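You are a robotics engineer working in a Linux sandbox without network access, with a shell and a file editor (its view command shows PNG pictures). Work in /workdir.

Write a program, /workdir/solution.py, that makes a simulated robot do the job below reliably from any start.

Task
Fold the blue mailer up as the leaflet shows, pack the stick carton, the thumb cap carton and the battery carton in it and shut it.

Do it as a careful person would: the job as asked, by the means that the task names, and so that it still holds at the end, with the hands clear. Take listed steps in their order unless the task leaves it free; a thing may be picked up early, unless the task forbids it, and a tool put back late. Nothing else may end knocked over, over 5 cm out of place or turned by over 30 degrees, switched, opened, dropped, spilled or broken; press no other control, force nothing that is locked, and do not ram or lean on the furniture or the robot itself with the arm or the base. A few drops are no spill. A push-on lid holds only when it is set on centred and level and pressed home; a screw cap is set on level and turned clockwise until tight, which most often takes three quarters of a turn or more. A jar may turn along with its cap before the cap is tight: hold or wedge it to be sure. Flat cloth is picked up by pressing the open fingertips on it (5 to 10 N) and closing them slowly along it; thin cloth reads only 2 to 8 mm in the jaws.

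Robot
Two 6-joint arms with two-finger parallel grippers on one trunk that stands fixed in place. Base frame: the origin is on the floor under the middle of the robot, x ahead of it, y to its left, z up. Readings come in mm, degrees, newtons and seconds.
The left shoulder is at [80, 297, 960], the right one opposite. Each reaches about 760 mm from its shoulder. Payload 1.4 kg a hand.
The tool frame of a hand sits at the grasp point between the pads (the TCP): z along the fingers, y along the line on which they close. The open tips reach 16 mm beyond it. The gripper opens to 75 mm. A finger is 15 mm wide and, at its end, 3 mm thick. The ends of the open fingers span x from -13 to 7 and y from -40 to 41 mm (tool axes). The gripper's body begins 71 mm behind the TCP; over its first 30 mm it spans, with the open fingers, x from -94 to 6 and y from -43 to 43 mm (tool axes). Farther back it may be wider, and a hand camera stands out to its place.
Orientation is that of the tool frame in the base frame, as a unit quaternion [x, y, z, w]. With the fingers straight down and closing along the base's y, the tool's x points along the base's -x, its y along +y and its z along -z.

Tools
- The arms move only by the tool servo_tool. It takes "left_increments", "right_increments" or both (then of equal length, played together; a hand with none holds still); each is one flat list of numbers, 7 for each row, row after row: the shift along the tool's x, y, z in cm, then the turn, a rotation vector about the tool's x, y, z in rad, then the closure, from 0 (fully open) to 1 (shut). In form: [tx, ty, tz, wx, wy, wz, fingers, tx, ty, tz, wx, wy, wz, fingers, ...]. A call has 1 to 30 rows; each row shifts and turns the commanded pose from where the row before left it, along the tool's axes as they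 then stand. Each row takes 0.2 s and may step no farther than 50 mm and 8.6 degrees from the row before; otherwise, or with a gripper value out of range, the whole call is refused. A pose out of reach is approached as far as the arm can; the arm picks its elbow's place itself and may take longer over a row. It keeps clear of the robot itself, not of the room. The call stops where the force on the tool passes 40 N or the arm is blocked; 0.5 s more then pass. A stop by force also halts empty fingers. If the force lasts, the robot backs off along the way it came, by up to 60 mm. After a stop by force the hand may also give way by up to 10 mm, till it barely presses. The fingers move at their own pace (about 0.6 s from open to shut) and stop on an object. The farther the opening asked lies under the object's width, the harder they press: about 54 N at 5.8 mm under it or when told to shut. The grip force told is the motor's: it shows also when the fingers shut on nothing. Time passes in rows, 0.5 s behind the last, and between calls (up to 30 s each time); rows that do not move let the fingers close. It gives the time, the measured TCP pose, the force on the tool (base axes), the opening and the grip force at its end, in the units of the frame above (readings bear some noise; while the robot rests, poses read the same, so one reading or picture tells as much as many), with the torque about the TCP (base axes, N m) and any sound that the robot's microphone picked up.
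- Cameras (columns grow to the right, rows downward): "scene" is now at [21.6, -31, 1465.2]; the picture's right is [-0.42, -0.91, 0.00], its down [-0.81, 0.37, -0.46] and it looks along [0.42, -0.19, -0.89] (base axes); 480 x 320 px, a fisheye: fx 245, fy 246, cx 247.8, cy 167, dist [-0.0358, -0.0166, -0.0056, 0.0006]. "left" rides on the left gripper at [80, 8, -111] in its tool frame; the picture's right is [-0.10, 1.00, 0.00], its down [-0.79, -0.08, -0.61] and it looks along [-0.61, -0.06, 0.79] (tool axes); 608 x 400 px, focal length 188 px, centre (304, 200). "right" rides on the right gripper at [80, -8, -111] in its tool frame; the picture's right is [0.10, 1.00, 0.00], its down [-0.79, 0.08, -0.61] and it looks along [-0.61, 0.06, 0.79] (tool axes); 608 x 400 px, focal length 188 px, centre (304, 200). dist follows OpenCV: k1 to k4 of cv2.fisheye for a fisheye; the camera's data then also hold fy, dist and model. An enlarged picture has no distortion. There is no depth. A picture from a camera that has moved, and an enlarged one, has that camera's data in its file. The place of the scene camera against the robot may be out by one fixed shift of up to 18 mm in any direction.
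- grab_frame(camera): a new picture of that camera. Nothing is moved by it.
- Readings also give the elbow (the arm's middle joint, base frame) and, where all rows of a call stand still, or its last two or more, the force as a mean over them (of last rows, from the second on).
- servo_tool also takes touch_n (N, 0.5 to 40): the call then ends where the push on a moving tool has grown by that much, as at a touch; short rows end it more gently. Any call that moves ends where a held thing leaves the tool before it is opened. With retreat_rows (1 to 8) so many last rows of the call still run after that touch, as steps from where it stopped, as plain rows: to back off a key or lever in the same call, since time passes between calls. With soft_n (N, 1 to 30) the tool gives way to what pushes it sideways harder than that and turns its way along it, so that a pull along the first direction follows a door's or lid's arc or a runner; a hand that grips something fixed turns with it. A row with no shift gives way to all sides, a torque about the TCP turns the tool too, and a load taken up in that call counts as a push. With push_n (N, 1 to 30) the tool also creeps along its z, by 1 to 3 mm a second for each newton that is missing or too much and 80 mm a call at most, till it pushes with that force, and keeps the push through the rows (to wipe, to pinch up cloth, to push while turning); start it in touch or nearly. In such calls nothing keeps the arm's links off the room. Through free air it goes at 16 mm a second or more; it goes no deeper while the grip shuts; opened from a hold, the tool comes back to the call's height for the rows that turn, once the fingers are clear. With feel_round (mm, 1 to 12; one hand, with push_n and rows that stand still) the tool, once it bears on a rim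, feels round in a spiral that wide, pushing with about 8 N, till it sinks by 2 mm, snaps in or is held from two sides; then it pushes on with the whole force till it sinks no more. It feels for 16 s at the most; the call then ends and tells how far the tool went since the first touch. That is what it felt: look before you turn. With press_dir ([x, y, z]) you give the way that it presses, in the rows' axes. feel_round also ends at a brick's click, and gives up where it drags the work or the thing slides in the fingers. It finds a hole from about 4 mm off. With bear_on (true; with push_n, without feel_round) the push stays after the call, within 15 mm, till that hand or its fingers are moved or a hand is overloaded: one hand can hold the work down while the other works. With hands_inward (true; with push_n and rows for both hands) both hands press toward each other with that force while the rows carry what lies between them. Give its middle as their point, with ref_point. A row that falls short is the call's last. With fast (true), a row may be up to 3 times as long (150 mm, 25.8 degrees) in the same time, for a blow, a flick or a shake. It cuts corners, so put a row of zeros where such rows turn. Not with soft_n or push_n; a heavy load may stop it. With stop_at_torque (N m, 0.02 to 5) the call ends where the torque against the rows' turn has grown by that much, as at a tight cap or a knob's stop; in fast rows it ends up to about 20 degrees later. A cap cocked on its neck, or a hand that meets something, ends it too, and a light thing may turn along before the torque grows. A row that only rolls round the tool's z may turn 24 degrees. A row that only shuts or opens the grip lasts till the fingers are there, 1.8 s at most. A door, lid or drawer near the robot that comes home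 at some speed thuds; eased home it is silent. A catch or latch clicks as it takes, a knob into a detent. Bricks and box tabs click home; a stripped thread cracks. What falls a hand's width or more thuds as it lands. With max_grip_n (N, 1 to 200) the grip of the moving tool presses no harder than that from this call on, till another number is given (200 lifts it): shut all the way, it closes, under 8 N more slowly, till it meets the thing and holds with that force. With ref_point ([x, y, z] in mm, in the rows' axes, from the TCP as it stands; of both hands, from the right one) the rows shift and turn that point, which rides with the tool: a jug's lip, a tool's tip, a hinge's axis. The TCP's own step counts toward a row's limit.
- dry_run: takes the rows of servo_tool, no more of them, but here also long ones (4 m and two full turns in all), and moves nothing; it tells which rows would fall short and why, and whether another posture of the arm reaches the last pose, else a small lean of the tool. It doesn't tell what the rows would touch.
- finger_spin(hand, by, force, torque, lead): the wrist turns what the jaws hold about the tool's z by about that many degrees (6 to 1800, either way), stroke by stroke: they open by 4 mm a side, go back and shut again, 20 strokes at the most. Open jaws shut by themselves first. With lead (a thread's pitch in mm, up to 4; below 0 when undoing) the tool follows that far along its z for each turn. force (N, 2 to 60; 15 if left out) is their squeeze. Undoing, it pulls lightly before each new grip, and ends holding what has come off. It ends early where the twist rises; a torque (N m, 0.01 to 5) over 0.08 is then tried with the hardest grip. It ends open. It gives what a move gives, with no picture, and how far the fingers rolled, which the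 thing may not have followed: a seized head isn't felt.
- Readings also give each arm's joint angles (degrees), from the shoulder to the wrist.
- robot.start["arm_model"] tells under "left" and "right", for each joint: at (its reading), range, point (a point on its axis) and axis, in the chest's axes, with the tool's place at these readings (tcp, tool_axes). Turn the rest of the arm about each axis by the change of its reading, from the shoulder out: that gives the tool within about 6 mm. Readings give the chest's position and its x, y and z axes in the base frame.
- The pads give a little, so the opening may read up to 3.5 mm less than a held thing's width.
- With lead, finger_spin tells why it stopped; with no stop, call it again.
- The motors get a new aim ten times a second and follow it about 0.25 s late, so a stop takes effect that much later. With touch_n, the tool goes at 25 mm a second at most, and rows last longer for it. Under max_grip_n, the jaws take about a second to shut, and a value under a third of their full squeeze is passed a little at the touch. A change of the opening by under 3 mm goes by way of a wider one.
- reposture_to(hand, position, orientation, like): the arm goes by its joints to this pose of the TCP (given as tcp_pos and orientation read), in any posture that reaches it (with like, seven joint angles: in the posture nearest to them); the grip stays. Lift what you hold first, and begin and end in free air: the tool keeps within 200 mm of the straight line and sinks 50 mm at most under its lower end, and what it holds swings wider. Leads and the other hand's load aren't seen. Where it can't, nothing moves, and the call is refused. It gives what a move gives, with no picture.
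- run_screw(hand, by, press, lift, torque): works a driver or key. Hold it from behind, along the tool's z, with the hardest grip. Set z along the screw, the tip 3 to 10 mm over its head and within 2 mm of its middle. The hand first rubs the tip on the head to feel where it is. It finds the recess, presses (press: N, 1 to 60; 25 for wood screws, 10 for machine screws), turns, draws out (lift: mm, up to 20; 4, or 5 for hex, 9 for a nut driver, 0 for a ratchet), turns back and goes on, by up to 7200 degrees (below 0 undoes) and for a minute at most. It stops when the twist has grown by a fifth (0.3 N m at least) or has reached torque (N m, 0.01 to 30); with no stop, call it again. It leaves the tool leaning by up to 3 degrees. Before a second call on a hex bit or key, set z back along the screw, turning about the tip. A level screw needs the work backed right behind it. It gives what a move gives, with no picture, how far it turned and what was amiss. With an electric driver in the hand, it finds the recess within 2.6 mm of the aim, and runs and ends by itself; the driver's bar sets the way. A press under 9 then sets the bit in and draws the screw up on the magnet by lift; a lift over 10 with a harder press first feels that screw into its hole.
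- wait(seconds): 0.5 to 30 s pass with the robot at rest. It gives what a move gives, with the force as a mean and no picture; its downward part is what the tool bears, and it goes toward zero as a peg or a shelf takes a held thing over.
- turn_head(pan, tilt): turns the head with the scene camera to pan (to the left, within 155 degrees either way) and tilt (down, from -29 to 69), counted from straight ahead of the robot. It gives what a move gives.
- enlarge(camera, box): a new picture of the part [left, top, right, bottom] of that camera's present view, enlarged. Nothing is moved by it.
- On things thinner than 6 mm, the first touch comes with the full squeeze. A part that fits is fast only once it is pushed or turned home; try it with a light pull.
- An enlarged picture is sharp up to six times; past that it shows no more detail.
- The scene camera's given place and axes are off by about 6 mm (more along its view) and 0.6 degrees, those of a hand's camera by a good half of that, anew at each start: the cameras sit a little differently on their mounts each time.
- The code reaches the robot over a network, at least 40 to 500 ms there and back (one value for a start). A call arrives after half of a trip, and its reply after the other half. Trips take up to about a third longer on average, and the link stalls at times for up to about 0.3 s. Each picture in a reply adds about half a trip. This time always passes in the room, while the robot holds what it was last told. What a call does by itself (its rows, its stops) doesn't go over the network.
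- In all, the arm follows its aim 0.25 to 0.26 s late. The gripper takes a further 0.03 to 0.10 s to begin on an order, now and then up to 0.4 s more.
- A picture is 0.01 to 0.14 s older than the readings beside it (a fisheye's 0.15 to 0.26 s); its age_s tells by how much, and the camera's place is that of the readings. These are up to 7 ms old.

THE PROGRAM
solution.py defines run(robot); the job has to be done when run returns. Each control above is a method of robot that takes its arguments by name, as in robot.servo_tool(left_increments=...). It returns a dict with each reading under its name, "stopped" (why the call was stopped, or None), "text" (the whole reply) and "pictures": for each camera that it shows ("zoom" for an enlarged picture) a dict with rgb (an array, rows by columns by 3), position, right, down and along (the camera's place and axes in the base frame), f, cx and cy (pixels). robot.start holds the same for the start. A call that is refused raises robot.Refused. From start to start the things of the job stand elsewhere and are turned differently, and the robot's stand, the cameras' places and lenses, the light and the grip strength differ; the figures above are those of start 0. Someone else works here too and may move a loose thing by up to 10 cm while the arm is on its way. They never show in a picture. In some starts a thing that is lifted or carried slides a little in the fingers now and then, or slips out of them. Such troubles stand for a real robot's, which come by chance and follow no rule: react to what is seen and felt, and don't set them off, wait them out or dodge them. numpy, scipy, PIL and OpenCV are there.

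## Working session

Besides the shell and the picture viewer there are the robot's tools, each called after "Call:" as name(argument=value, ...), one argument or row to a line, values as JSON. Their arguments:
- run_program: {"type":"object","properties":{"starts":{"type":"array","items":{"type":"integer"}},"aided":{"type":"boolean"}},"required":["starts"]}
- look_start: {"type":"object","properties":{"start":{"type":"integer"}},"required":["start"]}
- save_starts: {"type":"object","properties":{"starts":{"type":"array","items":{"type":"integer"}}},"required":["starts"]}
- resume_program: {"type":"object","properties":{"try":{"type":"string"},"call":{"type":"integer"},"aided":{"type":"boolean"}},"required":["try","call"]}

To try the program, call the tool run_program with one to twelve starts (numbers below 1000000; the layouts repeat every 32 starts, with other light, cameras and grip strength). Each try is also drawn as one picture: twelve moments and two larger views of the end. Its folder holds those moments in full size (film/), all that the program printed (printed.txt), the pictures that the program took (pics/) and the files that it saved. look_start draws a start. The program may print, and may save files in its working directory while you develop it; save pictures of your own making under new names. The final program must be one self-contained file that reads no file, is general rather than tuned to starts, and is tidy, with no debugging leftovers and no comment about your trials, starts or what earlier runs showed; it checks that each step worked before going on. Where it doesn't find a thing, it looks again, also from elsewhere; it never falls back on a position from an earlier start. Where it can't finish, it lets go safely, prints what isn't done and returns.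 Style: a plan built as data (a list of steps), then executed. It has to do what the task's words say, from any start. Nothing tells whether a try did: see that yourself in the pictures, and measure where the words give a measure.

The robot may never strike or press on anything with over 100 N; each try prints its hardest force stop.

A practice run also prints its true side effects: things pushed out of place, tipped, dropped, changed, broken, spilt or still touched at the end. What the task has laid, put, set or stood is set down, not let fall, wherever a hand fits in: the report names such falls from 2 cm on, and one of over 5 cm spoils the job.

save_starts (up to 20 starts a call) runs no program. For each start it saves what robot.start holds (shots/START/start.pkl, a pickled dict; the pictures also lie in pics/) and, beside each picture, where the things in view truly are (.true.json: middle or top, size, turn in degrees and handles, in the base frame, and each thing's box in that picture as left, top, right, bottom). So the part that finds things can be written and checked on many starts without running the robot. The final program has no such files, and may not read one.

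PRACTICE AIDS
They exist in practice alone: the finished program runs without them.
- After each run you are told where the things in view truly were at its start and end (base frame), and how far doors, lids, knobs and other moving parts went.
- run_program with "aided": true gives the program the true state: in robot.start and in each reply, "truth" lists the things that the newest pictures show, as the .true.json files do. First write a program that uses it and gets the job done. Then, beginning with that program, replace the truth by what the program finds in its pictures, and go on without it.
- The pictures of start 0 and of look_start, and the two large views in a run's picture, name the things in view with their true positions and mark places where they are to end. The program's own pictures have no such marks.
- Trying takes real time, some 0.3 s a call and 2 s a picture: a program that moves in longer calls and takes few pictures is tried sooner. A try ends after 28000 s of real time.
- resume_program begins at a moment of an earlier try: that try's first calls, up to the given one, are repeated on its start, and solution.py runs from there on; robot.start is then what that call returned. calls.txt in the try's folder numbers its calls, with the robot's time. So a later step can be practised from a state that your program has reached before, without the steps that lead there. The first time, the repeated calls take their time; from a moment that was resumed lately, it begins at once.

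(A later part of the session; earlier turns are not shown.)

```bash
cd /workdir; sed -n 341,670p dev/xlib.py
```

```text
def roll(j,s,H,up=35):
    b=j.body; h=hand_of(s); o=hand_of(-s); mv=lambda w,**k:j.move(**{h:w},**k)
    u=lambda a:vec(cos(a),0,sin(a))
    RR=lambda t:turn(Y*t)@turn(X*25)@tool_axes(-Z,-Y)
    def U(p,t,g=0,F=(0,0,0)): return j.aim(vec(p)-3*Y,RR(t),g,F,(0,g/2,16),s)
    def K(al,rho,r,t,g=0,F=1.5):
        be=al+rho; p=vec(88.2,0,1.5)+71.1*u(al)+6.8*u(al+rho/2)+r*u(be)+5*u(be-90)
        return U(p,t,g,F*u(be+90))
    def V(t,g,z,F=(-3,0,-2),close=None): return j.aim((89.7,0,z),RR(t),g if close is None else close,F,(0,-g/2,16),s)
    j.move(**{o:[H(),H(dz=up,roll=3).slowly(8)],h:b.swing(h,U((275,-10,70),55))}); shot(j,(130*s,0,30),150); tstat(j,'lifted',o)
    mv([U((265,-10,16),55),U((260,-10,10),55).slowly(),U((205,-5,12),55).slowly(8)])
    j.move(**{o:[H(dz=5).slowly(8),H().slowly(),H(0,12)]}); shot(j,(130*s,0,30),150); tstat(j,'lowered',o); j.box=true_blank(SPY.truth); mark(j,'under')
    mv([K(8,35,45,55),K(20,42,45,55),K(38,50,42,52),K(55,55,40,50)],step=12); shot(j,(100*s,0,50),120); stat(j,'55',h)
    mv([K(60,56,40,50,30),K(65,58,40,50,60),K(78,60,38,50,60),V(50,60,52),V(40,58,42),V(25,49,38)],step=12); shot(j,(70*s,0,50),120); tstat(j,'120',h)
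    mv([V(10,38,28),V(3,34,22),V(0,34,12,(-1,0,-3))],step=12); tstat(j,'150',h); mark(j,'prelock')
    mv([V(0,g,15,(-1,0,0)) for g in (26,18)]+[V(0,12,15,(0,0,0),0)]*5+[V(0,10,13,(0,0,-15),0)]*2,grip=12); tstat(j,'lock',h)
    mv([V(0,10,13,(0,0,0),0)]*2+[V(0,10,13,(0,0,0),25)]*4+[V(0,10,100,(0,0,0),25)]); tstat(j,'up',h)
    T=lambda z,F=0:j.aim((83,0,z),turn(Y*5)@tool_axes(-Z,X),0,(0,0,-F),TIP,s)
    mv([T(100),T(84),T(75,2).slowly(),T(75,18),T(75,18),T(75),T(110)],grip=200); shot(j,(70*s,0,50),120); tstat(j,'pressed',h)
def ear(j,s,e,top=155,wall=86):
    b=j.body; h=hand_of(s)
    def Q(a,F=0,gap=0):
        u=vec(cos(a),-e*sin(a),0); n=vec(sin(a),e*cos(a),0)
        if e>0: R=turn(Z*np.interp(a,(-30,60,150),(0,-8,-35)))@turn(Y*52)@tool_axes(-Z,-Y); d=np.interp(a,(0,90,150),(8,3,7))
        else: R=turn(Z*np.interp(a,(0,90,150),(-32,-15,8)))@turn(Y*45)@tool_axes(-Z,X); d=np.interp(a,(0,90,150),(6,6,8))
        W=turn(X*e*(wall-90))
        return j.aim(vec(85,51.5*e,1.5)+W@(vec(0,0,20)+35*u+(d+gap)*n),R,0,-F*W@n,TIP,s)
    a0=-5
    out=j.box.R@vec(50*s,0,35)
    j.move(**{h:b.swing(h,Q(a0,gap=14).shifted(out))+[Q(a0,gap=14).shifted(out),Q(a0,gap=14),Q(a0)]})
    A=list(range(a0+5,top+1,5))
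    j.move(**{h:[Q(a,0.5+0.1*elastic(a-a0)/.035) for a in A]}); b.robot.wait(seconds=4); shot(j,(70*s,0,40),120); stat(j,f'to {top}',h)
    j.move(**{h:[Q(a,(a-90)/20) for a in range(top-5,89,-10)]+[Q(85,gap=15),Q(85,gap=15).shifted(out*(1,1,2))]}); shot(j); stat(j,'free',h)
def HS(j,s): return lambda F=(0,0,0),dz=0: j.aim((158,0,3+dz),turn(Y*38)@tool_axes(-Z,X),70,F,(6,0,15),s)
def overfold(j,wait=15):
    b=j.body; R0=turn(Y*-28)@tool_axes(-Z,-X); sg=np.sign(R0[1,1])
    def P(a,F=0,T=0,g=30,gap=0):
        u=vec(0,-cos(a),sin(a)); n=vec(0,-sin(a),-cos(a))
        return j.aim(vec(-30,-51.5,1.5)+53*u+(1.5+gap)*n,R0,g,-F*n-T*u,(5,-sg*g/2,16))
    press(j,'right',HS(j,1),22)
    j.move(left=[P(90,2,g=0),P(90,2,g=0),P(90,3,g=15),P(90,3),P(90,3)]); tstat(j,'open','left')
    F=lambda a:0.28*min(elastic(a),np.radians(a-48))/.053+np.interp(a,(125,155),(0,9))
    for A in (range(95,126,5),range(130,156,5)):
        j.move(left=[P(a,F(a),np.interp(a,(90,110,140),(1,2,0))) for a in A]); shot(j,(0,-20,40),140); tstat(j,f'to {A[-1]}','left')
    b.robot.wait(seconds=wait)
    j.move(left=[P(a,(a-90)/10) for a in range(150,89,-10)]+[P(90,gap=13)]); tstat(j,'free','left')
    j.move(left=[G(j,1,30).slowly(12)]+[G(j,1,g) for g in (20,10,0,0,0)]+[G(j,1,0,12)]); tstat(j,'pinch','left'); unpress(j,'right',HS(j,1))
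def chain_aims(j,s):
    u=lambda a:vec(cos(a),0,sin(a))
    RR=lambda t:turn(Y*t)@turn(X*np.interp(t,(0,50),(30,25)))@tool_axes(-Z,-Y)
    def U(p,t,g=0,F=(0,0,0)): return j.aim(vec(p)-3*Y,RR(t),g,F,(0,g/2,16),s)
    def K(al,rho,r,t,g=0,F=1.5):
        be=al+rho; p=vec(88.2,0,1.5)+71.1*u(al)+6.8*u(al+rho/2)+r*u(be)+5*u(be-90)
        return U(p,t,g,F*u(be+90))
    def V(t,g,z,F=(-3,0,-2),close=None): return j.aim((89.7,0,z),RR(t),g if close is None else close,F,(0,-g/2,16),s)
    return U,K,V
def curl(j,s):
    b=j.body; h=hand_of(s); o=hand_of(-s); mv=lambda w,**k:j.move(**{h:w},**k); U,K,V=chain_aims(j,s); H=lambda *a,**k:G(j,s,*a,**k)
    j.move(**{o:[H(),H(dz=28,roll=3).slowly(8)],h:b.swing(h,U((275,-10,70),55))}); tstat(j,'lifted',o)
    mv([U((265,-10,16),55),U((260,-10,10),55).slowly(),U((205,-5,12),55).slowly(8)])
    j.move(**{o:[H(dz=5).slowly(8),H().slowly(),H(0,12)]})
    mv([K(8,35,45,55),K(20,42,45,55),K(38,50,42,52),K(55,55,40,50)],step=12); stat(j,'55',h)
    mv([U((175,0,75),52),U((235,-10,55),55),U((255,-15,70),52),U((240,-25,170),45)],step=20); shot(j); stat(j,'curled',h)
def E(j,s,wall,g=0,F=0,back=0,dz=0,roll=0):
    W=turn(X*(wall-90)); R=turn(Y*-roll)@W@turn(X*42)@tool_axes(-Z,-Y)
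    return j.aim(vec(-85,51.5,1.5)+W@vec(0,-25,38)-back*R[:,2]+dz*Z,R,g,(0,0,-F),TIP,s)
def roll(j,s,H,up=28):
    b=j.body; h=hand_of(s); o=hand_of(-s); mv=lambda w,**k:j.move(**{h:w},**k); U,K,V=chain_aims(j,s)
    j.move(**{o:[H(),H(dz=up,roll=3).slowly(8)],h:b.swing(h,U((275,-10,70),55))}); shot(j,(130*s,0,30),150); tstat(j,'lifted',o)
    mv([U((265,-10,16),55),U((260,-10,10),55).slowly(),U((205,-5,12),55).slowly(8)])
    j.move(**{o:[H(dz=5).slowly(8),H().slowly(),H(F=14)]}); shot(j,(100*s,0,30),170); tstat(j,'lowered',o); j.box=true_blank(SPY.truth)
    mv([K(8,35,45,55),K(20,42,45,55),K(38,50,42,52),K(55,55,40,50),K(60,56,40,50,30),K(65,58,40,50,60),K(78,60,38,50,60),V(50,60,52),V(40,58,42),V(25,49,38)],step=12); shot(j,(70*s,0,50),120); tstat(j,'120',h)
    mv([V(10,38,28),V(3,34,22),V(0,34,12,(-1,0,-3))],step=12); tstat(j,'150',h); mark(j,f'prelock{s}')
    mv([V(0,g,14,(-1,0,-2)) for g in (26,18)]+[V(0,12,14,(0,0,-2),0)]*4,grip=11); tstat(j,'11',h)
    for g in (14,18,24):
        if b.arms[h].opening>9.6: mv([V(0,10,13,(0,0,-2),0)]*5,grip=g); tstat(j,g,h)
    mv([V(0,10,13,(0,0,-12),0)]*2); tstat(j,'lock',h)
    mv([V(0,10,13,(0,0,0),0)]*2+[V(0,10,13,(0,0,0),25)]*4+[V(0,10,100,(0,0,0),25)]); tstat(j,'up',h)
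    T=lambda z,F=0:j.aim((83.5,0,z),turn(Z*-25)@turn(Y*15)@tool_axes(-Z,X),0,(0,0,-F),TIP,s)
    mv([T(100),T(84),T(75,2).slowly(),T(75,18),T(75,18),T(75),T(110)],grip=200); shot(j,(70*s,0,50),120); tstat(j,'pressed',h)
def grasp(j,s,F=12):
    h=hand_of(-s); j.move(**{h:j.body.swing(h,G(j,s,40,dz=70))+[G(j,s,40,dz=35),G(j,s,40).slowly(10)]+[G(j,s,g) for g in(25,10,0,0,0)]+[G(j,s,0,F)]},grip=200); tstat(j,'grasp',h)
def ungrasp(j,s):
    h=hand_of(-s); j.move(**{h:[G(j,s),G(j,s)]+[G(j,s,30)]*3+[G(j,s,30,dz=70),G(j,s,30,dz=110).shifted(j.box.R@vec(-110*s,-20,0))]})
def W(j,s,g=0,F=0,dz=0,roll=0): return j.aim((84.8,-3,38+dz),turn(Y*roll)@turn(X*30)@tool_axes(-Z,-Y),g,(0,0,-F),TIP,s)
def roll(j,s,H,up=28):
    b=j.body; h=hand_of(s); o=hand_of(-s); mv=lambda w,**k:j.move(**{h:w},**k); U,K,V=chain_aims(j,s)
    j.move(**{o:[H(),H(dz=up,roll=3).slowly(8)],h:b.swing(h,U((275,-10,70),55))}); shot(j,(130*s,0,30),150); tstat(j,'lifted',o)
    mv([U((265,-10,16),55),U((260,-10,10),55).slowly(),U((205,-5,12),55).slowly(8)])
    j.move(**{o:[H(dz=5).slowly(8),H().slowly(),H(F=14)]}); shot(j,(100*s,0,30),170); tstat(j,'lowered',o); j.box=true_blank(SPY.truth)
    mv([K(8,35,45,55),K(20,42,45,55),K(38,50,42,52),K(55,55,40,50),K(60,56,40,50,30),K(65,58,40,50,60),K(78,60,38,50,60),V(50,60,52),V(40,58,42),V(25,49,38)],step=12); shot(j,(70*s,0,50),120); tstat(j,'120',h)
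    mv([V(10,38,28),V(3,34,22),V(0,34,12,(-1,0,-3))],step=12); tstat(j,'150',h)
def lock(j,s):
    b=j.body; h=hand_of(s); mv=lambda w,**k:j.move(**{h:w},**k); U,K,V=chain_aims(j,s)
    mv([V(0,g,14,(-1,0,-2)) for g in (26,18)]+[V(0,12,14,(0,0,-2),0)]*4,grip=14); tstat(j,'14',h)
    for g in (18,24):
        if b.arms[h].opening>9.6: mv([V(0,10,13,(0,0,-2),0)]*5,grip=g); tstat(j,g,h)
    mv([V(0,10,13,(0,0,0),0)]*2+[V(0,10,13,(0,0,0),25)]*4+[V(0,10,100,(0,0,0),25).shifted(j.box.R@Y*-25)]); tstat(j,'up',h)
    T=lambda z,F=0,y=-12:j.aim((84,y,z),turn(X*22)@turn(Y*10)@tool_axes(-Z,X),0,(0,0,-F),TIP,s)
    mv([T(100,y=-25),T(86),T(75,2).slowly(),T(75,18),T(75,18)],grip=200); stat(j,'press',h)
    mv([T(75),T(110)]); shot(j,(70*s,0,50),120); tstat(j,'pressed',h)
def lock(j,s):
    b=j.body; h=hand_of(s); mv=lambda w,**k:j.move(**{h:w},**k); U,K,V=chain_aims(j,s)
    mv([V(0,g,20,(-1,0,0)) for g in (26,18)]+[V(0,12,20,(0,0,0),0)]*5+[V(0,10,20,(0,0,0),13)]*3,grip=26); tstat(j,'hard',h)
    mv([V(0,10,24,(0,0,0),13)]+[V(0,10,24,(0,0,0),0)]*5+[V(0,10,z,(0,0,-F),0) for z,F in((22,5),(18,10),(14,14),(11,16),(10,16),(10,16))],grip=6); tstat(j,'slid',h)
    mv([V(0,10,13,(0,0,0),0)]+[V(0,10,13,(0,0,0),25)]*4+[V(0,10,100,(0,0,0),25).shifted(j.box.R@Y*-25)],grip=200); tstat(j,'up',h)
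    T=lambda z,F=0,y=-10:j.aim((84,y,z),turn(X*18)@turn(Y*10)@tool_axes(-Z,X),0,(0,0,-F),TIP,s)
    mv([T(100,y=-25),T(86),T(75,2).slowly(),T(75,27),T(75,27),T(75,27)]); stat(j,'press',h)
    mv([T(75),T(110)]); shot(j,(70*s,0,50),120); tstat(j,'pressed',h)
def hinge(p,axis,a): return Frame(p,turn(axis*a))@Frame(-vec(p))
def lid_frame(bw,lid): return hinge((0,51.5,1.5),X,bw)@hinge((0,122.3,1.5),X,lid)
def WG(j,s,bw,lid,a,g=0,back=0,F=0):
    P=lid_frame(bw,lid)@hinge((76.7,0,1.5),-Y,a); R=turn(Z*-30)@tool_axes(-Y,X)
    return j.aim(P(vec(76.7+44,122.3+54,1.5)-back*R[:,2]),P.R@R,g,(0,0,-F),TIP,s)
def wings(j):
    b=j.body; bw=KNOWN.get('BW',86); l0=KNOWN.get('Lid',0); both=lambda f,**k:j.move(**{hand_of(s):f(s) for s in(1,-1)},**k)
    both(lambda s:b.swing(hand_of(s),WG(j,s,bw,l0,0,40,80))); 
    both(lambda s:[WG(j,s,bw,l0,0,40,80),WG(j,s,bw,l0,0,40,35),WG(j,s,bw,l0,0,40).slowly(10)]+[WG(j,s,bw,l0,0,g) for g in(25,12,0,0,0)],grip=200); shot(j,(0,40,100),220); tstat(j,'pinch','left'); tstat(j,'pinch','right')
    j.box=level_frame(425,0,740,-90); both(lambda s:[WG(j,s,bw,l0,0).shifted(Z*5).slowly(8)]); tstat(j,'moved','left')
    both(lambda s:[WG(j,s,bw,-4,a,F=1) for a in range(0,101,5)]); shot(j,(0,20,100),180); tstat(j,'folded','left'); tstat(j,'folded','right')
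    both(lambda s:[WG(j,s,bw,l,np.interp(l,(15,30),(100,92)),F=2) for l in range(0,36,5)]); shot(j,(0,20,100),180); tstat(j,'pulled','left'); tstat(j,'pulled','right')
    both(lambda s:[WG(j,s,bw,35,90,14)]*3+[WG(j,s,bw,35,90,14,45)]); shot(j,(0,20,100),180); tstat(j,'free','left')
    both(lambda s:[WG(j,s,bw,20,60,14,70)]); shot(j,(0,20,100),180); tstat(j,'away','left')
def WG(j,s,bw,lid,a,g=0,back=0,F=0):
    P=lid_frame(bw,lid)@hinge((76.7,0,1.5),-Y,a); R=turn(Z*-(30 if s<0 else 60-0.6*max(lid,0)))@tool_axes(-Y,X)
    return j.aim(P(vec(76.7+(44 if s<0 else 40),122.3+56,1.5)-back*R[:,2]),P.R@R,g,(0,0,-F),TIP,s)
def wings(j):
    b=j.body; bw=KNOWN.get('BW',90); l0=KNOWN.get('Lid',0); both=lambda f,**k:j.move(**{hand_of(s):f(s) for s in(1,-1)},**k)
    both(lambda s:b.swing(hand_of(s),WG(j,s,bw,l0,0,40,80))); 
    both(lambda s:[WG(j,s,bw,l0,0,40,80),WG(j,s,bw,l0,0,40,35),WG(j,s,bw,l0,0,40).slowly(10)]+[WG(j,s,bw,l0,0,g) for g in(25,12,0,0,0,0)],grip=20); tstat(j,'pinch','left'); tstat(j,'pinch','right')
    j.box=level_frame(430,0,740,-90); both(lambda s:[WG(j,s,bw,l0,0).shifted(Z*5).slowly(8)]); tstat(j,'moved','left')
    both(lambda s:[WG(j,s,bw,0,a,F=2) for a in range(0,99,7)]); shot(j,(0,20,100),180); tstat(j,'folded','left'); tstat(j,'folded','right')
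    both(lambda s:[WG(j,s,bw,l,np.interp(l,(15,30),(98,92)),F=3) for l in range(0,36,5)]); shot(j,(0,20,100),180); tstat(j,'pulled','left'); tstat(j,'pulled','right')
    both(lambda s:[WG(j,s,bw,35,90,14)]*3+[WG(j,s,bw,35,90,14,40)],grip=200); shot(j,(0,20,100),180); tstat(j,'free','left')
    both(lambda s:[WG(j,s,bw,35,90,14,40).shifted(j.box.R@vec(110*s,0,40))]); shot(j,(0,20,100),180); tstat(j,'away','left')
def HT(j,s): return lambda F=(0,0,0),dz=0: j.aim((87+dz*.5,5,74+dz),turn(Y*42)@tool_axes(-Z,X),60,F,(-2,0,15),s)
def tuck_aim(j,s,bw,lid,a,F=0,gap=0,r=48):
    P=lid_frame(bw,lid)@hinge((0,221.9,1.5),X,a); t=bw-90+lid+a
    R=turn(X*np.interp(t,(30,90,160),(-10,5,25)))@turn(Y*35)@tool_axes(-Z,X)
    n=P.R@Z; u=P.R@Y
    return j.aim(P((18,221.9+r,-gap-np.interp(t,(30,60,90,120,160),(3,2,2,2,3)))),R,0,F*n-0.4*F*u*(a<80),TIP,s)
def tuck(j,s=-1):
    b=j.body; h=hand_of(s); o=hand_of(-s); bw=KNOWN.get('BW',90); l0=KNOWN.get('Lid',35); mv=lambda w,**k:j.move(**{h:w},**k)
    press(j,o,HT(j,-s),15); stat(j,'hold',o)
    Q=lambda *a,**k:tuck_aim(j,s,bw,*a,**k); F=lambda a:0.5+0.24*elastic(a)/.048
    mv(b.swing(h,Q(l0,0,gap=20).shifted(Z*50))+[Q(l0,0,gap=20),Q(l0,0)]); shot(j,(0,0,100),180); stat(j,'at',h)
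    L=lambda a:np.interp(a,(0,40,115),(l0,45,45))
    for A in(range(5,61,5),range(65,121,5)):
        mv([Q(L(a),a,F(a)) for a in A]); shot(j,(0,0,100),180); stat(j,f'to {A[-1]}',h)
    mv([Q(l,np.interp(l,(45,60,70),(120,116,110)),F(110),r=np.interp(l,(45,55,70),(48,44,28))) for l in range(48,71,3)]); shot(j,(0,0,100),180); stat(j,'in',h)
    mv([Q(70,105,0,gap=15,r=28),Q(70,105,0,gap=15,r=28).shifted(Z*70)]); shot(j,(0,0,100),180); stat(j,'off',h)
    def P(l,F=0,gap=0): return j.aim(lid_frame(bw,l)((20,205,-gap)),turn(Y*25)@tool_axes(-Z,X),0,(0,0,-F),TIP,s)
    mv([P(65,gap=20),P(65)]+[P(l,4).slowly(6) for l in range(70,91,5)]+[P(90,12)]*3); shot(j,(0,0,100),180); stat(j,'shut',h)
    j.move(**{h:[P(90),P(90,gap=100)],o:[HT(j,-s)(),HT(j,-s)(dz=100)]}); b.robot.wait(seconds=5); shot(j,(0,0,70),150); stat(j,'end',h)
def WG(j,s,bw,lid,a,g=0,back=0,F=0):
    P=lid_frame(bw,lid)@hinge((76.7,0,1.5),-Y,a); R=turn(Z*-(30-0.2*max(lid,0) if s<0 else 60-0.6*max(lid,0)))@tool_axes(-Y,X)
    return j.aim(P(vec(76.7+(43 if s<0 else 38),122.3+62,1.5)-back*R[:,2]),P.R@R,g,(0,0,-F),TIP,s)
def wings(j,top=44):
    b=j.body; bw=KNOWN.get('BW',90); l0=KNOWN.get('Lid',0); both=lambda f,**k:j.move(**{hand_of(s):f(s) for s in(1,-1)},**k)
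    both(lambda s:b.swing(hand_of(s),WG(j,s,bw,l0,0,40,80))); 
    both(lambda s:[WG(j,s,bw,l0,0,40,80),WG(j,s,bw,l0,0,40,35),WG(j,s,bw,l0,0,40).slowly(10)]+[WG(j,s,bw,l0,0,g) for g in(25,12,0,0,0,0)],grip=20); tstat(j,'pinch','left')
    j.box=level_frame(430,0,740,-90); both(lambda s:[WG(j,s,bw,l0,0).shifted(Z*5).slowly(8)])
    both(lambda s:[WG(j,s,bw,0,a,F=2) for a in range(0,99,7)]); tstat(j,'folded','left')
    both(lambda s:[WG(j,s,bw,l,np.interp(l,(15,30,top),(98,92,87)),F=3) for l in range(0,top+1,4)]); shot(j,(0,20,100),180); tstat(j,'pulled','left'); tstat(j,'pulled','right'); mark(j,'pulled')
def letgo(j,top=44):
    b=j.body; bw=90
    for s in(1,-1):
        h=hand_of(s); A=lambda *a:WG(j,s,bw,top,87,*a)
        j.move(**{h:[A(0)]+[A(32)]*3},grip=200); tstat(j,'open',h)
        j.move(**{h:[A(32,35),A(32,50).shifted(j.box.R@vec(20*s,0,20)),A(32,50).shifted(j.box.R@vec(110*s,0,60))]}); shot(j,(0,20,100),180); tstat(j,'away',h)
def LP(j,s,l,F=(0,0,0),gap=0,r=58,x=10,bw=90): return j.aim(lid_frame(bw,l)((x,122.3+r,-gap-np.interp(l,(30,90),(2.5,0)))),turn(X*np.interp(l,(30,70),(-8,0)))@turn(Y*30)@tool_axes(-Z,X),0,F,(6,0,16),s)
def lid_down(j,top=44):
    b=j.body; bw=90; l0=KNOWN.get('Lid',36)
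    def off(s):
        h=hand_of(s); A=lambda *a:WG(j,s,bw,top,87,*a)
        j.move(**{h:[A(0)]+[A(26)]*3+[A(26,35),A(26,45).shifted(j.box.R@vec(20*s,0,20)),A(26,45).shifted(j.box.R@vec(90*s,20,50))]},grip=200); tstat(j,'away',h)
    off(1)
    j.move(right=b.swing('right',LP(j,1,l0,gap=25,x=110).shifted(Z*30))+[LP(j,1,l0,gap=25),LP(j,1,l0,(0,-.7,-2)).slowly()]); shot(j,(0,20,100),180); stat(j,'on lid','right')
    off(-1); stat(j,'held','right')
    j.move(right=[LP(j,1,l,(0,-1.2*cos(l),-np.interp(l,(36,90),(2.5,5)))).slowly(6) for l in range(int(l0)+4,90,4)]+[LP(j,1,90,(0,0,-8))]); shot(j,(0,0,70),160); stat(j,'down','right')
def HT(j,s): return lambda F=(0,0,0),dz=0: j.aim((86,12,74+dz),turn(Y*30)@turn(X*25)@tool_axes(-Z,-Y),0,F,(4,-2,16),s)
def over_edge(a,fw=84):
    F=vec(0,-51.5-71*cos(fw)-1.5,1.5+71*sin(fw))
    L=np.arange(90,30,-.25); d=[(lid_frame(90,l)@hinge((0,221.9,1.5),X,a)).inverse()(F)[2] for l in L]
    return L[np.argmax(np.array(d)>3)]
def TQ(j,s,lid,a,F=0,gap=0,r=54,T=0):
    P=lid_frame(90,lid)@hinge((0,221.9,1.5),X,a); t=lid+a
    R=turn(X*np.interp(t,(45,100,160),(-5,5,27)))@turn(Y*35)@tool_axes(-Z,X)
    return j.aim(P((-15,221.9+r,-gap-np.interp(t,(45,90,120,160),(2,0,2,3)))),R,0,F*P.R@Z-T*P.R@Y,(6,0,16),s)
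def tuck(j,s=1):
    b=j.body; h=hand_of(s); o=hand_of(-s); mv=lambda w,**k:j.move(**{h:w},**k); Q=lambda *a,**k:TQ(j,s,*a,**k)
    press(j,o,HT(j,-s),22); stat(j,'hold',o); b.robot.wait(seconds=5)
    mv([LP(j,1,l) for l in (85,70,55,45)]+[LP(j,1,40,gap=20)]); shot(j,(0,0,100),180); stat(j,'free',h); l0=KNOWN.get('Lid',46); mark(j,'trapped')
    mv([Q(l0,0,gap=20),Q(l0,0)]+[Q(l,np.interp(l,(l0,86),(0,10)),1) for l in np.linspace(l0,86,8)],step=15); stat(j,'edge',h)
    F=lambda a:1+0.24*elastic(a)/.045
    for A in(range(15,56,5),range(60,86,5),range(88,101,2)):
        mv([Q(over_edge(a),a,F(a),T=np.interp(a,(40,80),(0,1.5)),r=np.interp(a,(85,100),(54,48))) for a in A],step=12); shot(j,(0,-20,80),160); stat(j,f'to {A[-1]} {over_edge(A[-1])}',h)
    mv([Q(l,a,F(a),r=48,T=1.5) for l,a in((50,103),(46,108),(45,114),(45,120))],step=12); shot(j,(0,-20,80),160); stat(j,'clear',h)
    mv([Q(l,np.interp(l,(45,60,70),(120,116,110)),F(110),r=np.interp(l,(45,55,70),(48,44,28)),T=-1) for l in range(48,71,3)],step=12); shot(j,(0,-20,80),160); stat(j,'in',h)
    mv([Q(70,105,0,gap=15,r=28),Q(70,105,0,gap=15,r=28).shifted(Z*70)]); shot(j,(0,-20,80),160); stat(j,'off',h)
    P=lambda l,F=0,gap=0:LP(j,s,l,(0,0,-F),gap,r=82)
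    mv([P(60,gap=20),P(60)]+[P(l,4).slowly(6) for l in range(65,91,5)]+[P(90,14)]*3); shot(j,(0,0,70),150); stat(j,'shut',h)
    j.move(**{h:[P(90),P(90,gap=100)],o:[HT(j,-s)(),HT(j,-s)(dz=100)]}); b.robot.wait(seconds=5); shot(j,(0,0,70),150); stat(j,'end',h)
def HT(j,s,g=13,t=52): return lambda F=(0,0,0),dz=0: j.aim((85.5+dz*.3,-12,74+dz),turn(Y*t)@turn(X*25)@tool_axes(-Z,-Y),g,F,(7,g/2+1,16),s)
def lid_down(j,top=47):
    b=j.body; bw=90
    j.move(**{hand_of(s):[WG(j,s,bw,top,87,F=5)]*2 for s in(1,-1)}); tstat(j,'more','left'); b.robot.wait(seconds=30); b.robot.wait(seconds=30)
    def off(s):
        h=hand_of(s); A=lambda *a:WG(j,s,bw,top-5,87,*a)
        j.move(**{h:[A(0)]+[A(26)]*3+[A(26,35),A(26,45).shifted(j.box.R@vec(20*s,0,20)),A(26,45).shifted(j.box.R@vec(90*s,0,30))]},grip=200); shot(j,(0,20,100),180); tstat(j,'away',h)
    off(1); old=j.box; j.box=new=true_blank(SPY.truth)
    press(j,'right',HT(j,1),16); shot(j,(60,0,80),120); stat(j,'hold','right',vec(7,7.5,16))
    j.box=old; off(-1); j.box=true_blank(SPY.truth); l0=KNOWN.get('Lid',25); mark(j,'held')
    j.move(left=b.swing('left',LP(j,-1,l0,gap=25,x=110,r=80).shifted(Z*30))+[LP(j,-1,l0,gap=25,r=80),LP(j,-1,l0,r=80)])
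    j.move(left=[LP(j,-1,l,vec(0,-cos(l),-sin(l))*(1+0.28*np.radians(min(l-l0+8,40))/.08),r=80) for l in range(int(l0)+4,88,4)]+[LP(j,-1,88,(0,0,-7),r=80)],step=15); shot(j,(0,0,70),160); stat(j,'down','left')
def tuck(j,s=-1):
    b=j.body; h=hand_of(s); o=hand_of(-s); mv=lambda w,**k:j.move(**{h:w},**k); Q=lambda *a,**k:TQ(j,s,*a,**k)
    b.robot.wait(seconds=5)
    mv([LP(j,s,l,r=80) for l in (85,70,55,45)]+[LP(j,s,40,gap=20,r=80)]); shot(j,(0,0,100),180); stat(j,'free',h); l0=KNOWN.get('Lid',46); mark(j,'trapped')
    mv([Q(l0,0,gap=20),Q(l0,0)]+[Q(l,np.interp(l,(l0,86),(0,10)),1) for l in np.linspace(l0,86,8)],step=15); stat(j,'edge',h)
    F=lambda a:1+0.24*elastic(a)/.045
    for A in(range(15,56,5),range(60,86,5),range(88,101,2)):
        mv([Q(over_edge(a),a,F(a),T=np.interp(a,(40,80),(0,1.5)),r=np.interp(a,(85,100),(54,48))) for a in A],step=12); shot(j,(0,-20,80),160); stat(j,f'to {A[-1]} {over_edge(A[-1])}',h)
    mv([Q(l,a,F(a),r=48,T=1.5) for l,a in((50,103),(46,108),(45,114),(45,120))],step=12); shot(j,(0,-20,80),160); stat(j,'clear',h)
    mv([Q(l,np.interp(l,(45,60,70),(120,116,110)),F(110),r=np.interp(l,(45,55,70),(48,44,28)),T=-1) for l in range(48,71,3)],step=12); shot(j,(0,-20,80),160); stat(j,'in',h)
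    mv([Q(70,105,0,gap=15,r=28),Q(70,105,0,gap=15,r=28).shifted(Z*70)]); shot(j,(0,-20,80),160); stat(j,'off',h)
    P=lambda l,F=0,gap=0:LP(j,s,l,(0,0,-F),gap,r=82)
    mv([P(60,gap=20),P(60)]+[P(l,4).slowly(6) for l in range(65,91,5)]+[P(90,14)]*3); shot(j,(0,0,70),150); stat(j,'shut',h)
    j.move(**{h:[P(90),P(90,gap=100)],o:[HT(j,-s)(),HT(j,-s)(dz=100)]}); b.robot.wait(seconds=5); shot(j,(0,0,70),150); stat(j,'end',h)
def HT(j,s,t=24): return lambda F=(0,0,0),dz=0: j.aim((84+dz*.3,-20,74+dz),turn(Y*t)@turn(X*22)@tool_axes(-Z,-Y),0,F,(7,0,16),s)
def land(j,h,H,F,mask=(1,1,0)):
    b=j.body; arm=b.arms[h]; A=H(dz=8)
    j.move(**{h:b.swing(h,H(dz=70))+[H(dz=25),A.slowly(8)]}); stat(j,'above',h,A.touch)
    j.move(**{h:[H((0,0,-2)).slowly(),H((0,0,-5))]}); stat(j,'landed',h,A.touch)
    j.move(**{h:[H((0,0,-F))]}); stat(j,'pressed',h,A.touch)
    assert FAKE or (arm.tool(A.touch)-H().tool(A.touch))[2]>-8
def lid_down(j,top=47):
    b=j.body; bw=90
    j.move(**{hand_of(s):[WG(j,s,bw,top,87,F=5)]*2 for s in(1,-1)}); tstat(j,'more','left'); b.robot.wait(seconds=10)
    def off(s):
        h=hand_of(s); A=lambda *a:WG(j,s,bw,top-5,87,*a)
        j.move(**{h:[A(0)]+[A(26)]*3+[A(26,35),A(26,45).shifted(j.box.R@vec(20*s,0,20)),A(26,45).shifted(j.box.R@vec(70*s,10,40))]},grip=200); shot(j,(0,20,100),180); tstat(j,'away',h)
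    off(1); old=j.box; j.box=new=true_blank(SPY.truth)
    land(j,'right',HT(j,1),20); shot(j,(60,0,80),120)
    j.box=old; off(-1); j.box=true_blank(SPY.truth); l0=KNOWN.get('Lid',25); mark(j,'held')
    L=lambda *a,**k:LP(j,-1,*a,**{'x':5,'r':80,**k})
    j.move(left=b.swing('left',L(l0,gap=20,x=110,r=70).shifted(Z*20))+[L(l0,gap=14,r=70),L(l0,r=75)])
    j.move(left=[L(l,vec(0,-cos(l),-sin(l))*(1+0.28*np.radians(min(l-l0+8,40))/.08)) for l in range(int(l0)+4,88,4)]+[L(88,(0,0,-7))],step=15); shot(j,(0,0,70),160); stat(j,'down','left')
def TQ(j,s,lid,a,F=0,gap=0,r=54,T=0):
    P=lid_frame(90,lid)@hinge((0,221.9,1.5),X,a); t=lid+a
    R=turn(X*np.interp(t,(45,100,160),(-5,5,27)))@turn(Y*35)@tool_axes(-Z,X)
    return j.aim(P((-10,221.9+r,-gap-np.interp(t,(45,90,120,160),(2,0,2,3)))),R,0,F*P.R@Z-T*P.R@Y,(6,0,16),s)
def tuck_frame(lid,a): return lid_frame(90,lid)@hinge((0,221.9,1.5),X,a)
def TK(j,s,lid,a,g=0,back=0,F=0):
    P=tuck_frame(lid,a); beta=np.interp(a,(0,100),(60,80)); R=tool_axes((-cos(beta),-sin(beta),0),X)
    return j.aim(P(vec(38,221.9+33,1.5)-back*R[:,2]),P.R@R,g,F*vec(0,cos(lid),sin(lid)),TIP,s)
def tuck_fold(j,s):
    b=j.body; h=hand_of(s); mv=lambda w,**k:j.move(**{h:w},**k); l0=KNOWN.get('Lid',0); T=lambda *a,**k:TK(j,s,*a,**k)
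    mv(b.swing(h,T(l0,0,40,55).shifted(j.box.R@X*s*20))+[T(l0,0,40,45),T(l0,0,40).slowly(10)]+[T(l0,0,g) for g in(25,12,0,0,0)],grip=200); tstat(j,'pinch',h)
    L=lambda a:np.interp(a,(0,40,130),(l0,-8,-42))
    mv([T(L(a),a,F=(0.24*elastic(a)+0.28*elastic(-L(a)))/.1) for a in range(5,131,5)]); b.robot.wait(seconds=15); shot(j,(0,20,110),190); tstat(j,'bent',h)
    mv([T(l,a) for l,a in zip(np.linspace(-42,14,12),np.linspace(130,66,12))]); tstat(j,'back',h)
    mv([T(4,66)]+[T(4,66,30)]*3+[T(4,66,30,50)]); shot(j,(0,20,110),190); tstat(j,'free',h)
def WV(j,s,a,F=0,gap=0,out=0,hold=False):
    u=vec(cos(a),-sin(a),0); n=vec(sin(a),cos(a),0)
    p=vec(76.7,51.5,126)+np.interp(a,(90,150),(40,36))*u+(np.interp(a,(0,30,90,120),(9,4,1.5,1.5))+gap)*n+out*X
    g=min(60,np.interp(a,(90,115),(72,53.5))-p[1]) if hold else 60
    R=turn(Y*78)@tool_axes(-Z,X)
    return j.aim(p,R,g,-F*n,(0,-np.sign(R[1,1])*g/2,16),s)
def wing(j,s,top=160):
    b=j.body; h=hand_of(s); mv=lambda w,**k:j.move(**{h:w},**k); V=lambda *a,**k:WV(j,s,*a,**k)
    mv(b.swing(h,V(0,gap=18,out=50).shifted(Z*70))+[V(0,gap=18,out=40),V(0,gap=18),V(0)])
    F=lambda a:0.5+0.15*elastic(a)/.04*np.interp(a,(100,135),(1,.4))
    mv([V(a,F(a)) for a in range(5,91,5)]); shot(j,(40*s,20,110),150); stat(j,'90',h)
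    mv([V(a,F(a),hold=True) for a in range(95,top+1,5)],step=12,grip=200); b.robot.wait(seconds=6); shot(j,(40*s,20,110),150); tstat(j,'top',h)
    mv([V(a,hold=True) for a in range(top-10,89,-10)]+[V(88,gap=25),V(88,gap=70)]); shot(j,(40*s,20,110),150); stat(j,'free',h)
def CV(j,s,l,a,g=None,F=0,up=0,on='tuck',tilt=None,r=66):
    front=tuck_frame(l,a)((0,221.9+40,0)); rear=lid_frame(90,l)((0,122.3+r,0)); d=rear-front
    t=np.degrees(np.arctan2(d[2],d[1])) if tilt is None else tilt
    R=turn(X*t)@turn(Y*12)@tool_axes(-Z,X); g=np.linalg.norm(d) if g is None else g; sg=np.sign(R[1,1])
    return j.aim((front if on=='tuck' else rear)+vec(12,0,up),R,g,(0,0,-F),(5,sg*g/2*(-1 if on=='tuck' else 1),16),s)
def shut(j,s):
    b=j.body; h=hand_of(s); mv=lambda w,**k:j.move(**{h:w},**k); C=lambda *a,**k:CV(j,s,*a,**k); l0=KNOWN.get('Lid',0); a0=KNOWN.get('TF',65)
    mv(b.swing(h,C(l0,a0,75,up=25,tilt=0))+[C(l0,a0,75,tilt=0).slowly(8)]); shot(j,(0,0,110),170); stat(j,'at',h)
    mv([C(l,a0+min(10,(l-l0)/2),75,1.5,tilt=np.interp(l,(25,45),(0,-2))) for l in np.linspace(l0,45,10)],step=12); shot(j,(0,0,110),170); stat(j,'45',h)
    mv([C(45,a,F=2) for a in np.linspace(a0+10,114,9)]+[C(45,114,F=2)]*2,step=12); shot(j,(0,0,110),170); tstat(j,'squeezed',h)
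    mv([C(l,114,F=2.5) for l in range(48,61,3)],step=12); shot(j,(0,0,110),170); tstat(j,'in',h)
    mv([C(62,105,g,3,on='lid',tilt=t) for g,t in((55,18),(65,8),(75,0))]+[C(l,100,75,4,on='lid',tilt=0).slowly(6) for l in range(66,91,4)]+[C(90,90,75,14,on='lid',tilt=0)]*3); shot(j,(0,0,70),150); stat(j,'shut',h)
    b.robot.wait(seconds=10)
    mv([C(90,90,75,on='lid',tilt=0),C(90,90,75,up=100,on='lid',tilt=0)]); b.robot.wait(seconds=5); shot(j,(0,0,70),150); stat(j,'end',h)
def G2(j,s,g=0,F=0,dz=0): return G(j,s,g,F,dz+4,roll=13)
def grasp2(j,s,F=18):
    h=hand_of(-s); j.move(**{h:j.body.swing(h,G2(j,s,36,dz=50).shifted(j.box.R@X*-30*s))+[G2(j,s,36,dz=30),G2(j,s,36).slowly(10)]+[G2(j,s,g) for g in(25,10,0,0,0)]+[G2(j,s,0,F)]},grip=200); tstat(j,'grasp',h)
def ungrasp2(j,s):
    h=hand_of(-s); j.move(**{h:[G2(j,s),G2(j,s)]+[G2(j,s,22)]*3+[G2(j,s,22,dz=35).shifted(j.box.R@vec(-25*s,0,0)),G2(j,s,22,dz=60).shifted(j.box.R@vec(-100*s,0,0))]})
def WV(j,s,a,F=0,gap=0,out=0,hold=False):
    u=vec(cos(a),-sin(a),0); n=vec(sin(a),cos(a),0)
    p=vec(76.7,51.5,103)+np.interp(a,(90,150),(38,34))*u+(np.interp(a,(0,30,90,120),(9,4,1.5,1.5))+gap)*n+out*X
    g=min(56,np.interp(a,(90,115),(70,53.5))-p[1]) if hold else np.interp(a,(20,80),(10,56))
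    R=turn(Z*np.interp(a,(0,110),(-8,-3)))@turn(Y*64)@tool_axes(-Z,X)
    return j.aim(p,R,g,-F*n,(0,-np.sign(R[1,1])*g/2,16),s)
def CV(j,s,l,a,g=None,F=0,up=0,on='tuck',tilt=None,r=66):
    front=tuck_frame(l,a)((0,221.9+40,0)); rear=lid_frame(90,l)((0,122.3+r,0)); d=rear-front
    t=np.degrees(np.arctan2(d[2],d[1])) if tilt is None else tilt
    R=turn(X*t)@turn(Y*30)@tool_axes(-Z,X); g=np.linalg.norm(d) if g is None else g; sg=np.sign(R[1,1])
    return j.aim((front if on=='tuck' else rear)+vec(22,0,up),R,g,(0,0,-F),(7,sg*g/2*(-1 if on=='tuck' else 1),16),s)
def CV(j,s,l,a,g=None,F=0,up=0,on='mid',tilt=None,r=66,P=0):
    front=tuck_frame(l,a)((0,221.9+40,0)); rear=lid_frame(90,l)((0,122.3+r,0)); d=rear-front
    t=np.degrees(np.arctan2(d[2],d[1])) if tilt is None else tilt
    R=turn(X*t)@turn(Y*np.interp(t,(-55,0),(62,32)))@tool_axes(-Z,X); g=np.linalg.norm(d) if g is None else g; sg=np.sign(R[1,1]); way=turn(X*t)@Z
    return j.aim(((front+rear)/2 if on=='mid' else rear)+15*X+up*way,R,g,-F*way-P*vec(0,cos(l),sin(l)),(7,0 if on=='mid' else sg*g/2,16),s)
def shut(j,s):
    b=j.body; h=hand_of(s); o=hand_of(-s); mv=lambda w,**k:j.move(**{h:w},**k); C=lambda *a,**k:CV(j,s,*a,**k); l0=KNOWN.get('Lid',0); a0=KNOWN.get('TF',70)
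    mv(b.swing(h,C(l0,a0,75,up=10).shifted(j.box.R@X*100*s))+[C(l0,a0,75,up=14).shifted(j.box.R@X*50*s),C(l0,a0,75,up=8),C(l0,a0,75).slowly(8),C(l0,a0)]); shot(j,(0,0,110),170); tstat(j,'at',h)
    mv([C(l,a,F=1.5,P=1) for l,a in zip(np.linspace(l0,40,10),np.linspace(a0+4,100,10))],step=12); shot(j,(0,0,110),170); tstat(j,'40',h)
    mv([C(42,a,F=1.5,P=1) for a in np.linspace(104,120,5)]+[C(42,120,F=1.5,P=1)]*2,step=12); shot(j,(0,0,110),170); tstat(j,'squeezed',h)
    mv([C(l,120,F=1.5,P=1.5) for l in range(45,61,3)],step=12); shot(j,(0,0,110),170); tstat(j,'in',h)
    mv([C(62,105,g,3,on='lid',tilt=t) for g,t in((55,18),(65,8),(75,0))]); shot(j,(0,0,110),170); tstat(j,'open',h)
    mv([C(l,100,75,5,on='lid',tilt=0).slowly(6) for l in range(66,91,4)]+[C(90,90,75,14,on='lid',tilt=0)]*3); shot(j,(0,0,70),150); stat(j,'shut',h)
    b.robot.wait(seconds=10)
    mv([C(90,90,75,on='lid',tilt=0),C(90,90,75,up=100,on='lid',tilt=0)]); b.robot.wait(seconds=5); shot(j,(0,0,70),150); stat(j,'end',h)
    unpress(j,o,HT(j,-s)); b.robot.wait(seconds=20); shot(j,(0,0,70),150); stat(j,'end',h)
def HT(j,s,t=24): return lambda F=(0,0,0),dz=0: j.aim((83+dz*.4,-22,74+dz),turn(Y*t)@turn(X*22)@tool_axes(-Z,-Y),0,F,(7,0,16),s)
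def CV(j,s,l,a,g=None,F=0,up=0,on='mid',tilt=None,r=68,P=0):
    front=tuck_frame(l,a)((0,221.9+40,0)); rear=lid_frame(90,l)((0,122.3+r,0)); d=rear-front
    t=np.degrees(np.arctan2(d[2],d[1])) if tilt is None else tilt
    R=turn(Z*np.interp(t,(-50,-10),(-15,0)))@turn(X*t)@turn(Y*np.interp(t,(-50,-20,10),(65,54,36)))@tool_axes(-Z,X); g=np.linalg.norm(d) if g is None else g; sg=np.sign(R[1,1]); way=turn(X*t)@Z
    return j.aim(((front+rear)/2 if on=='mid' else rear)+20*X+up*way,R,g,-F*way-P*vec(0,cos(l),sin(l)),(7,0 if on=='mid' else sg*g/2,16),s)
```

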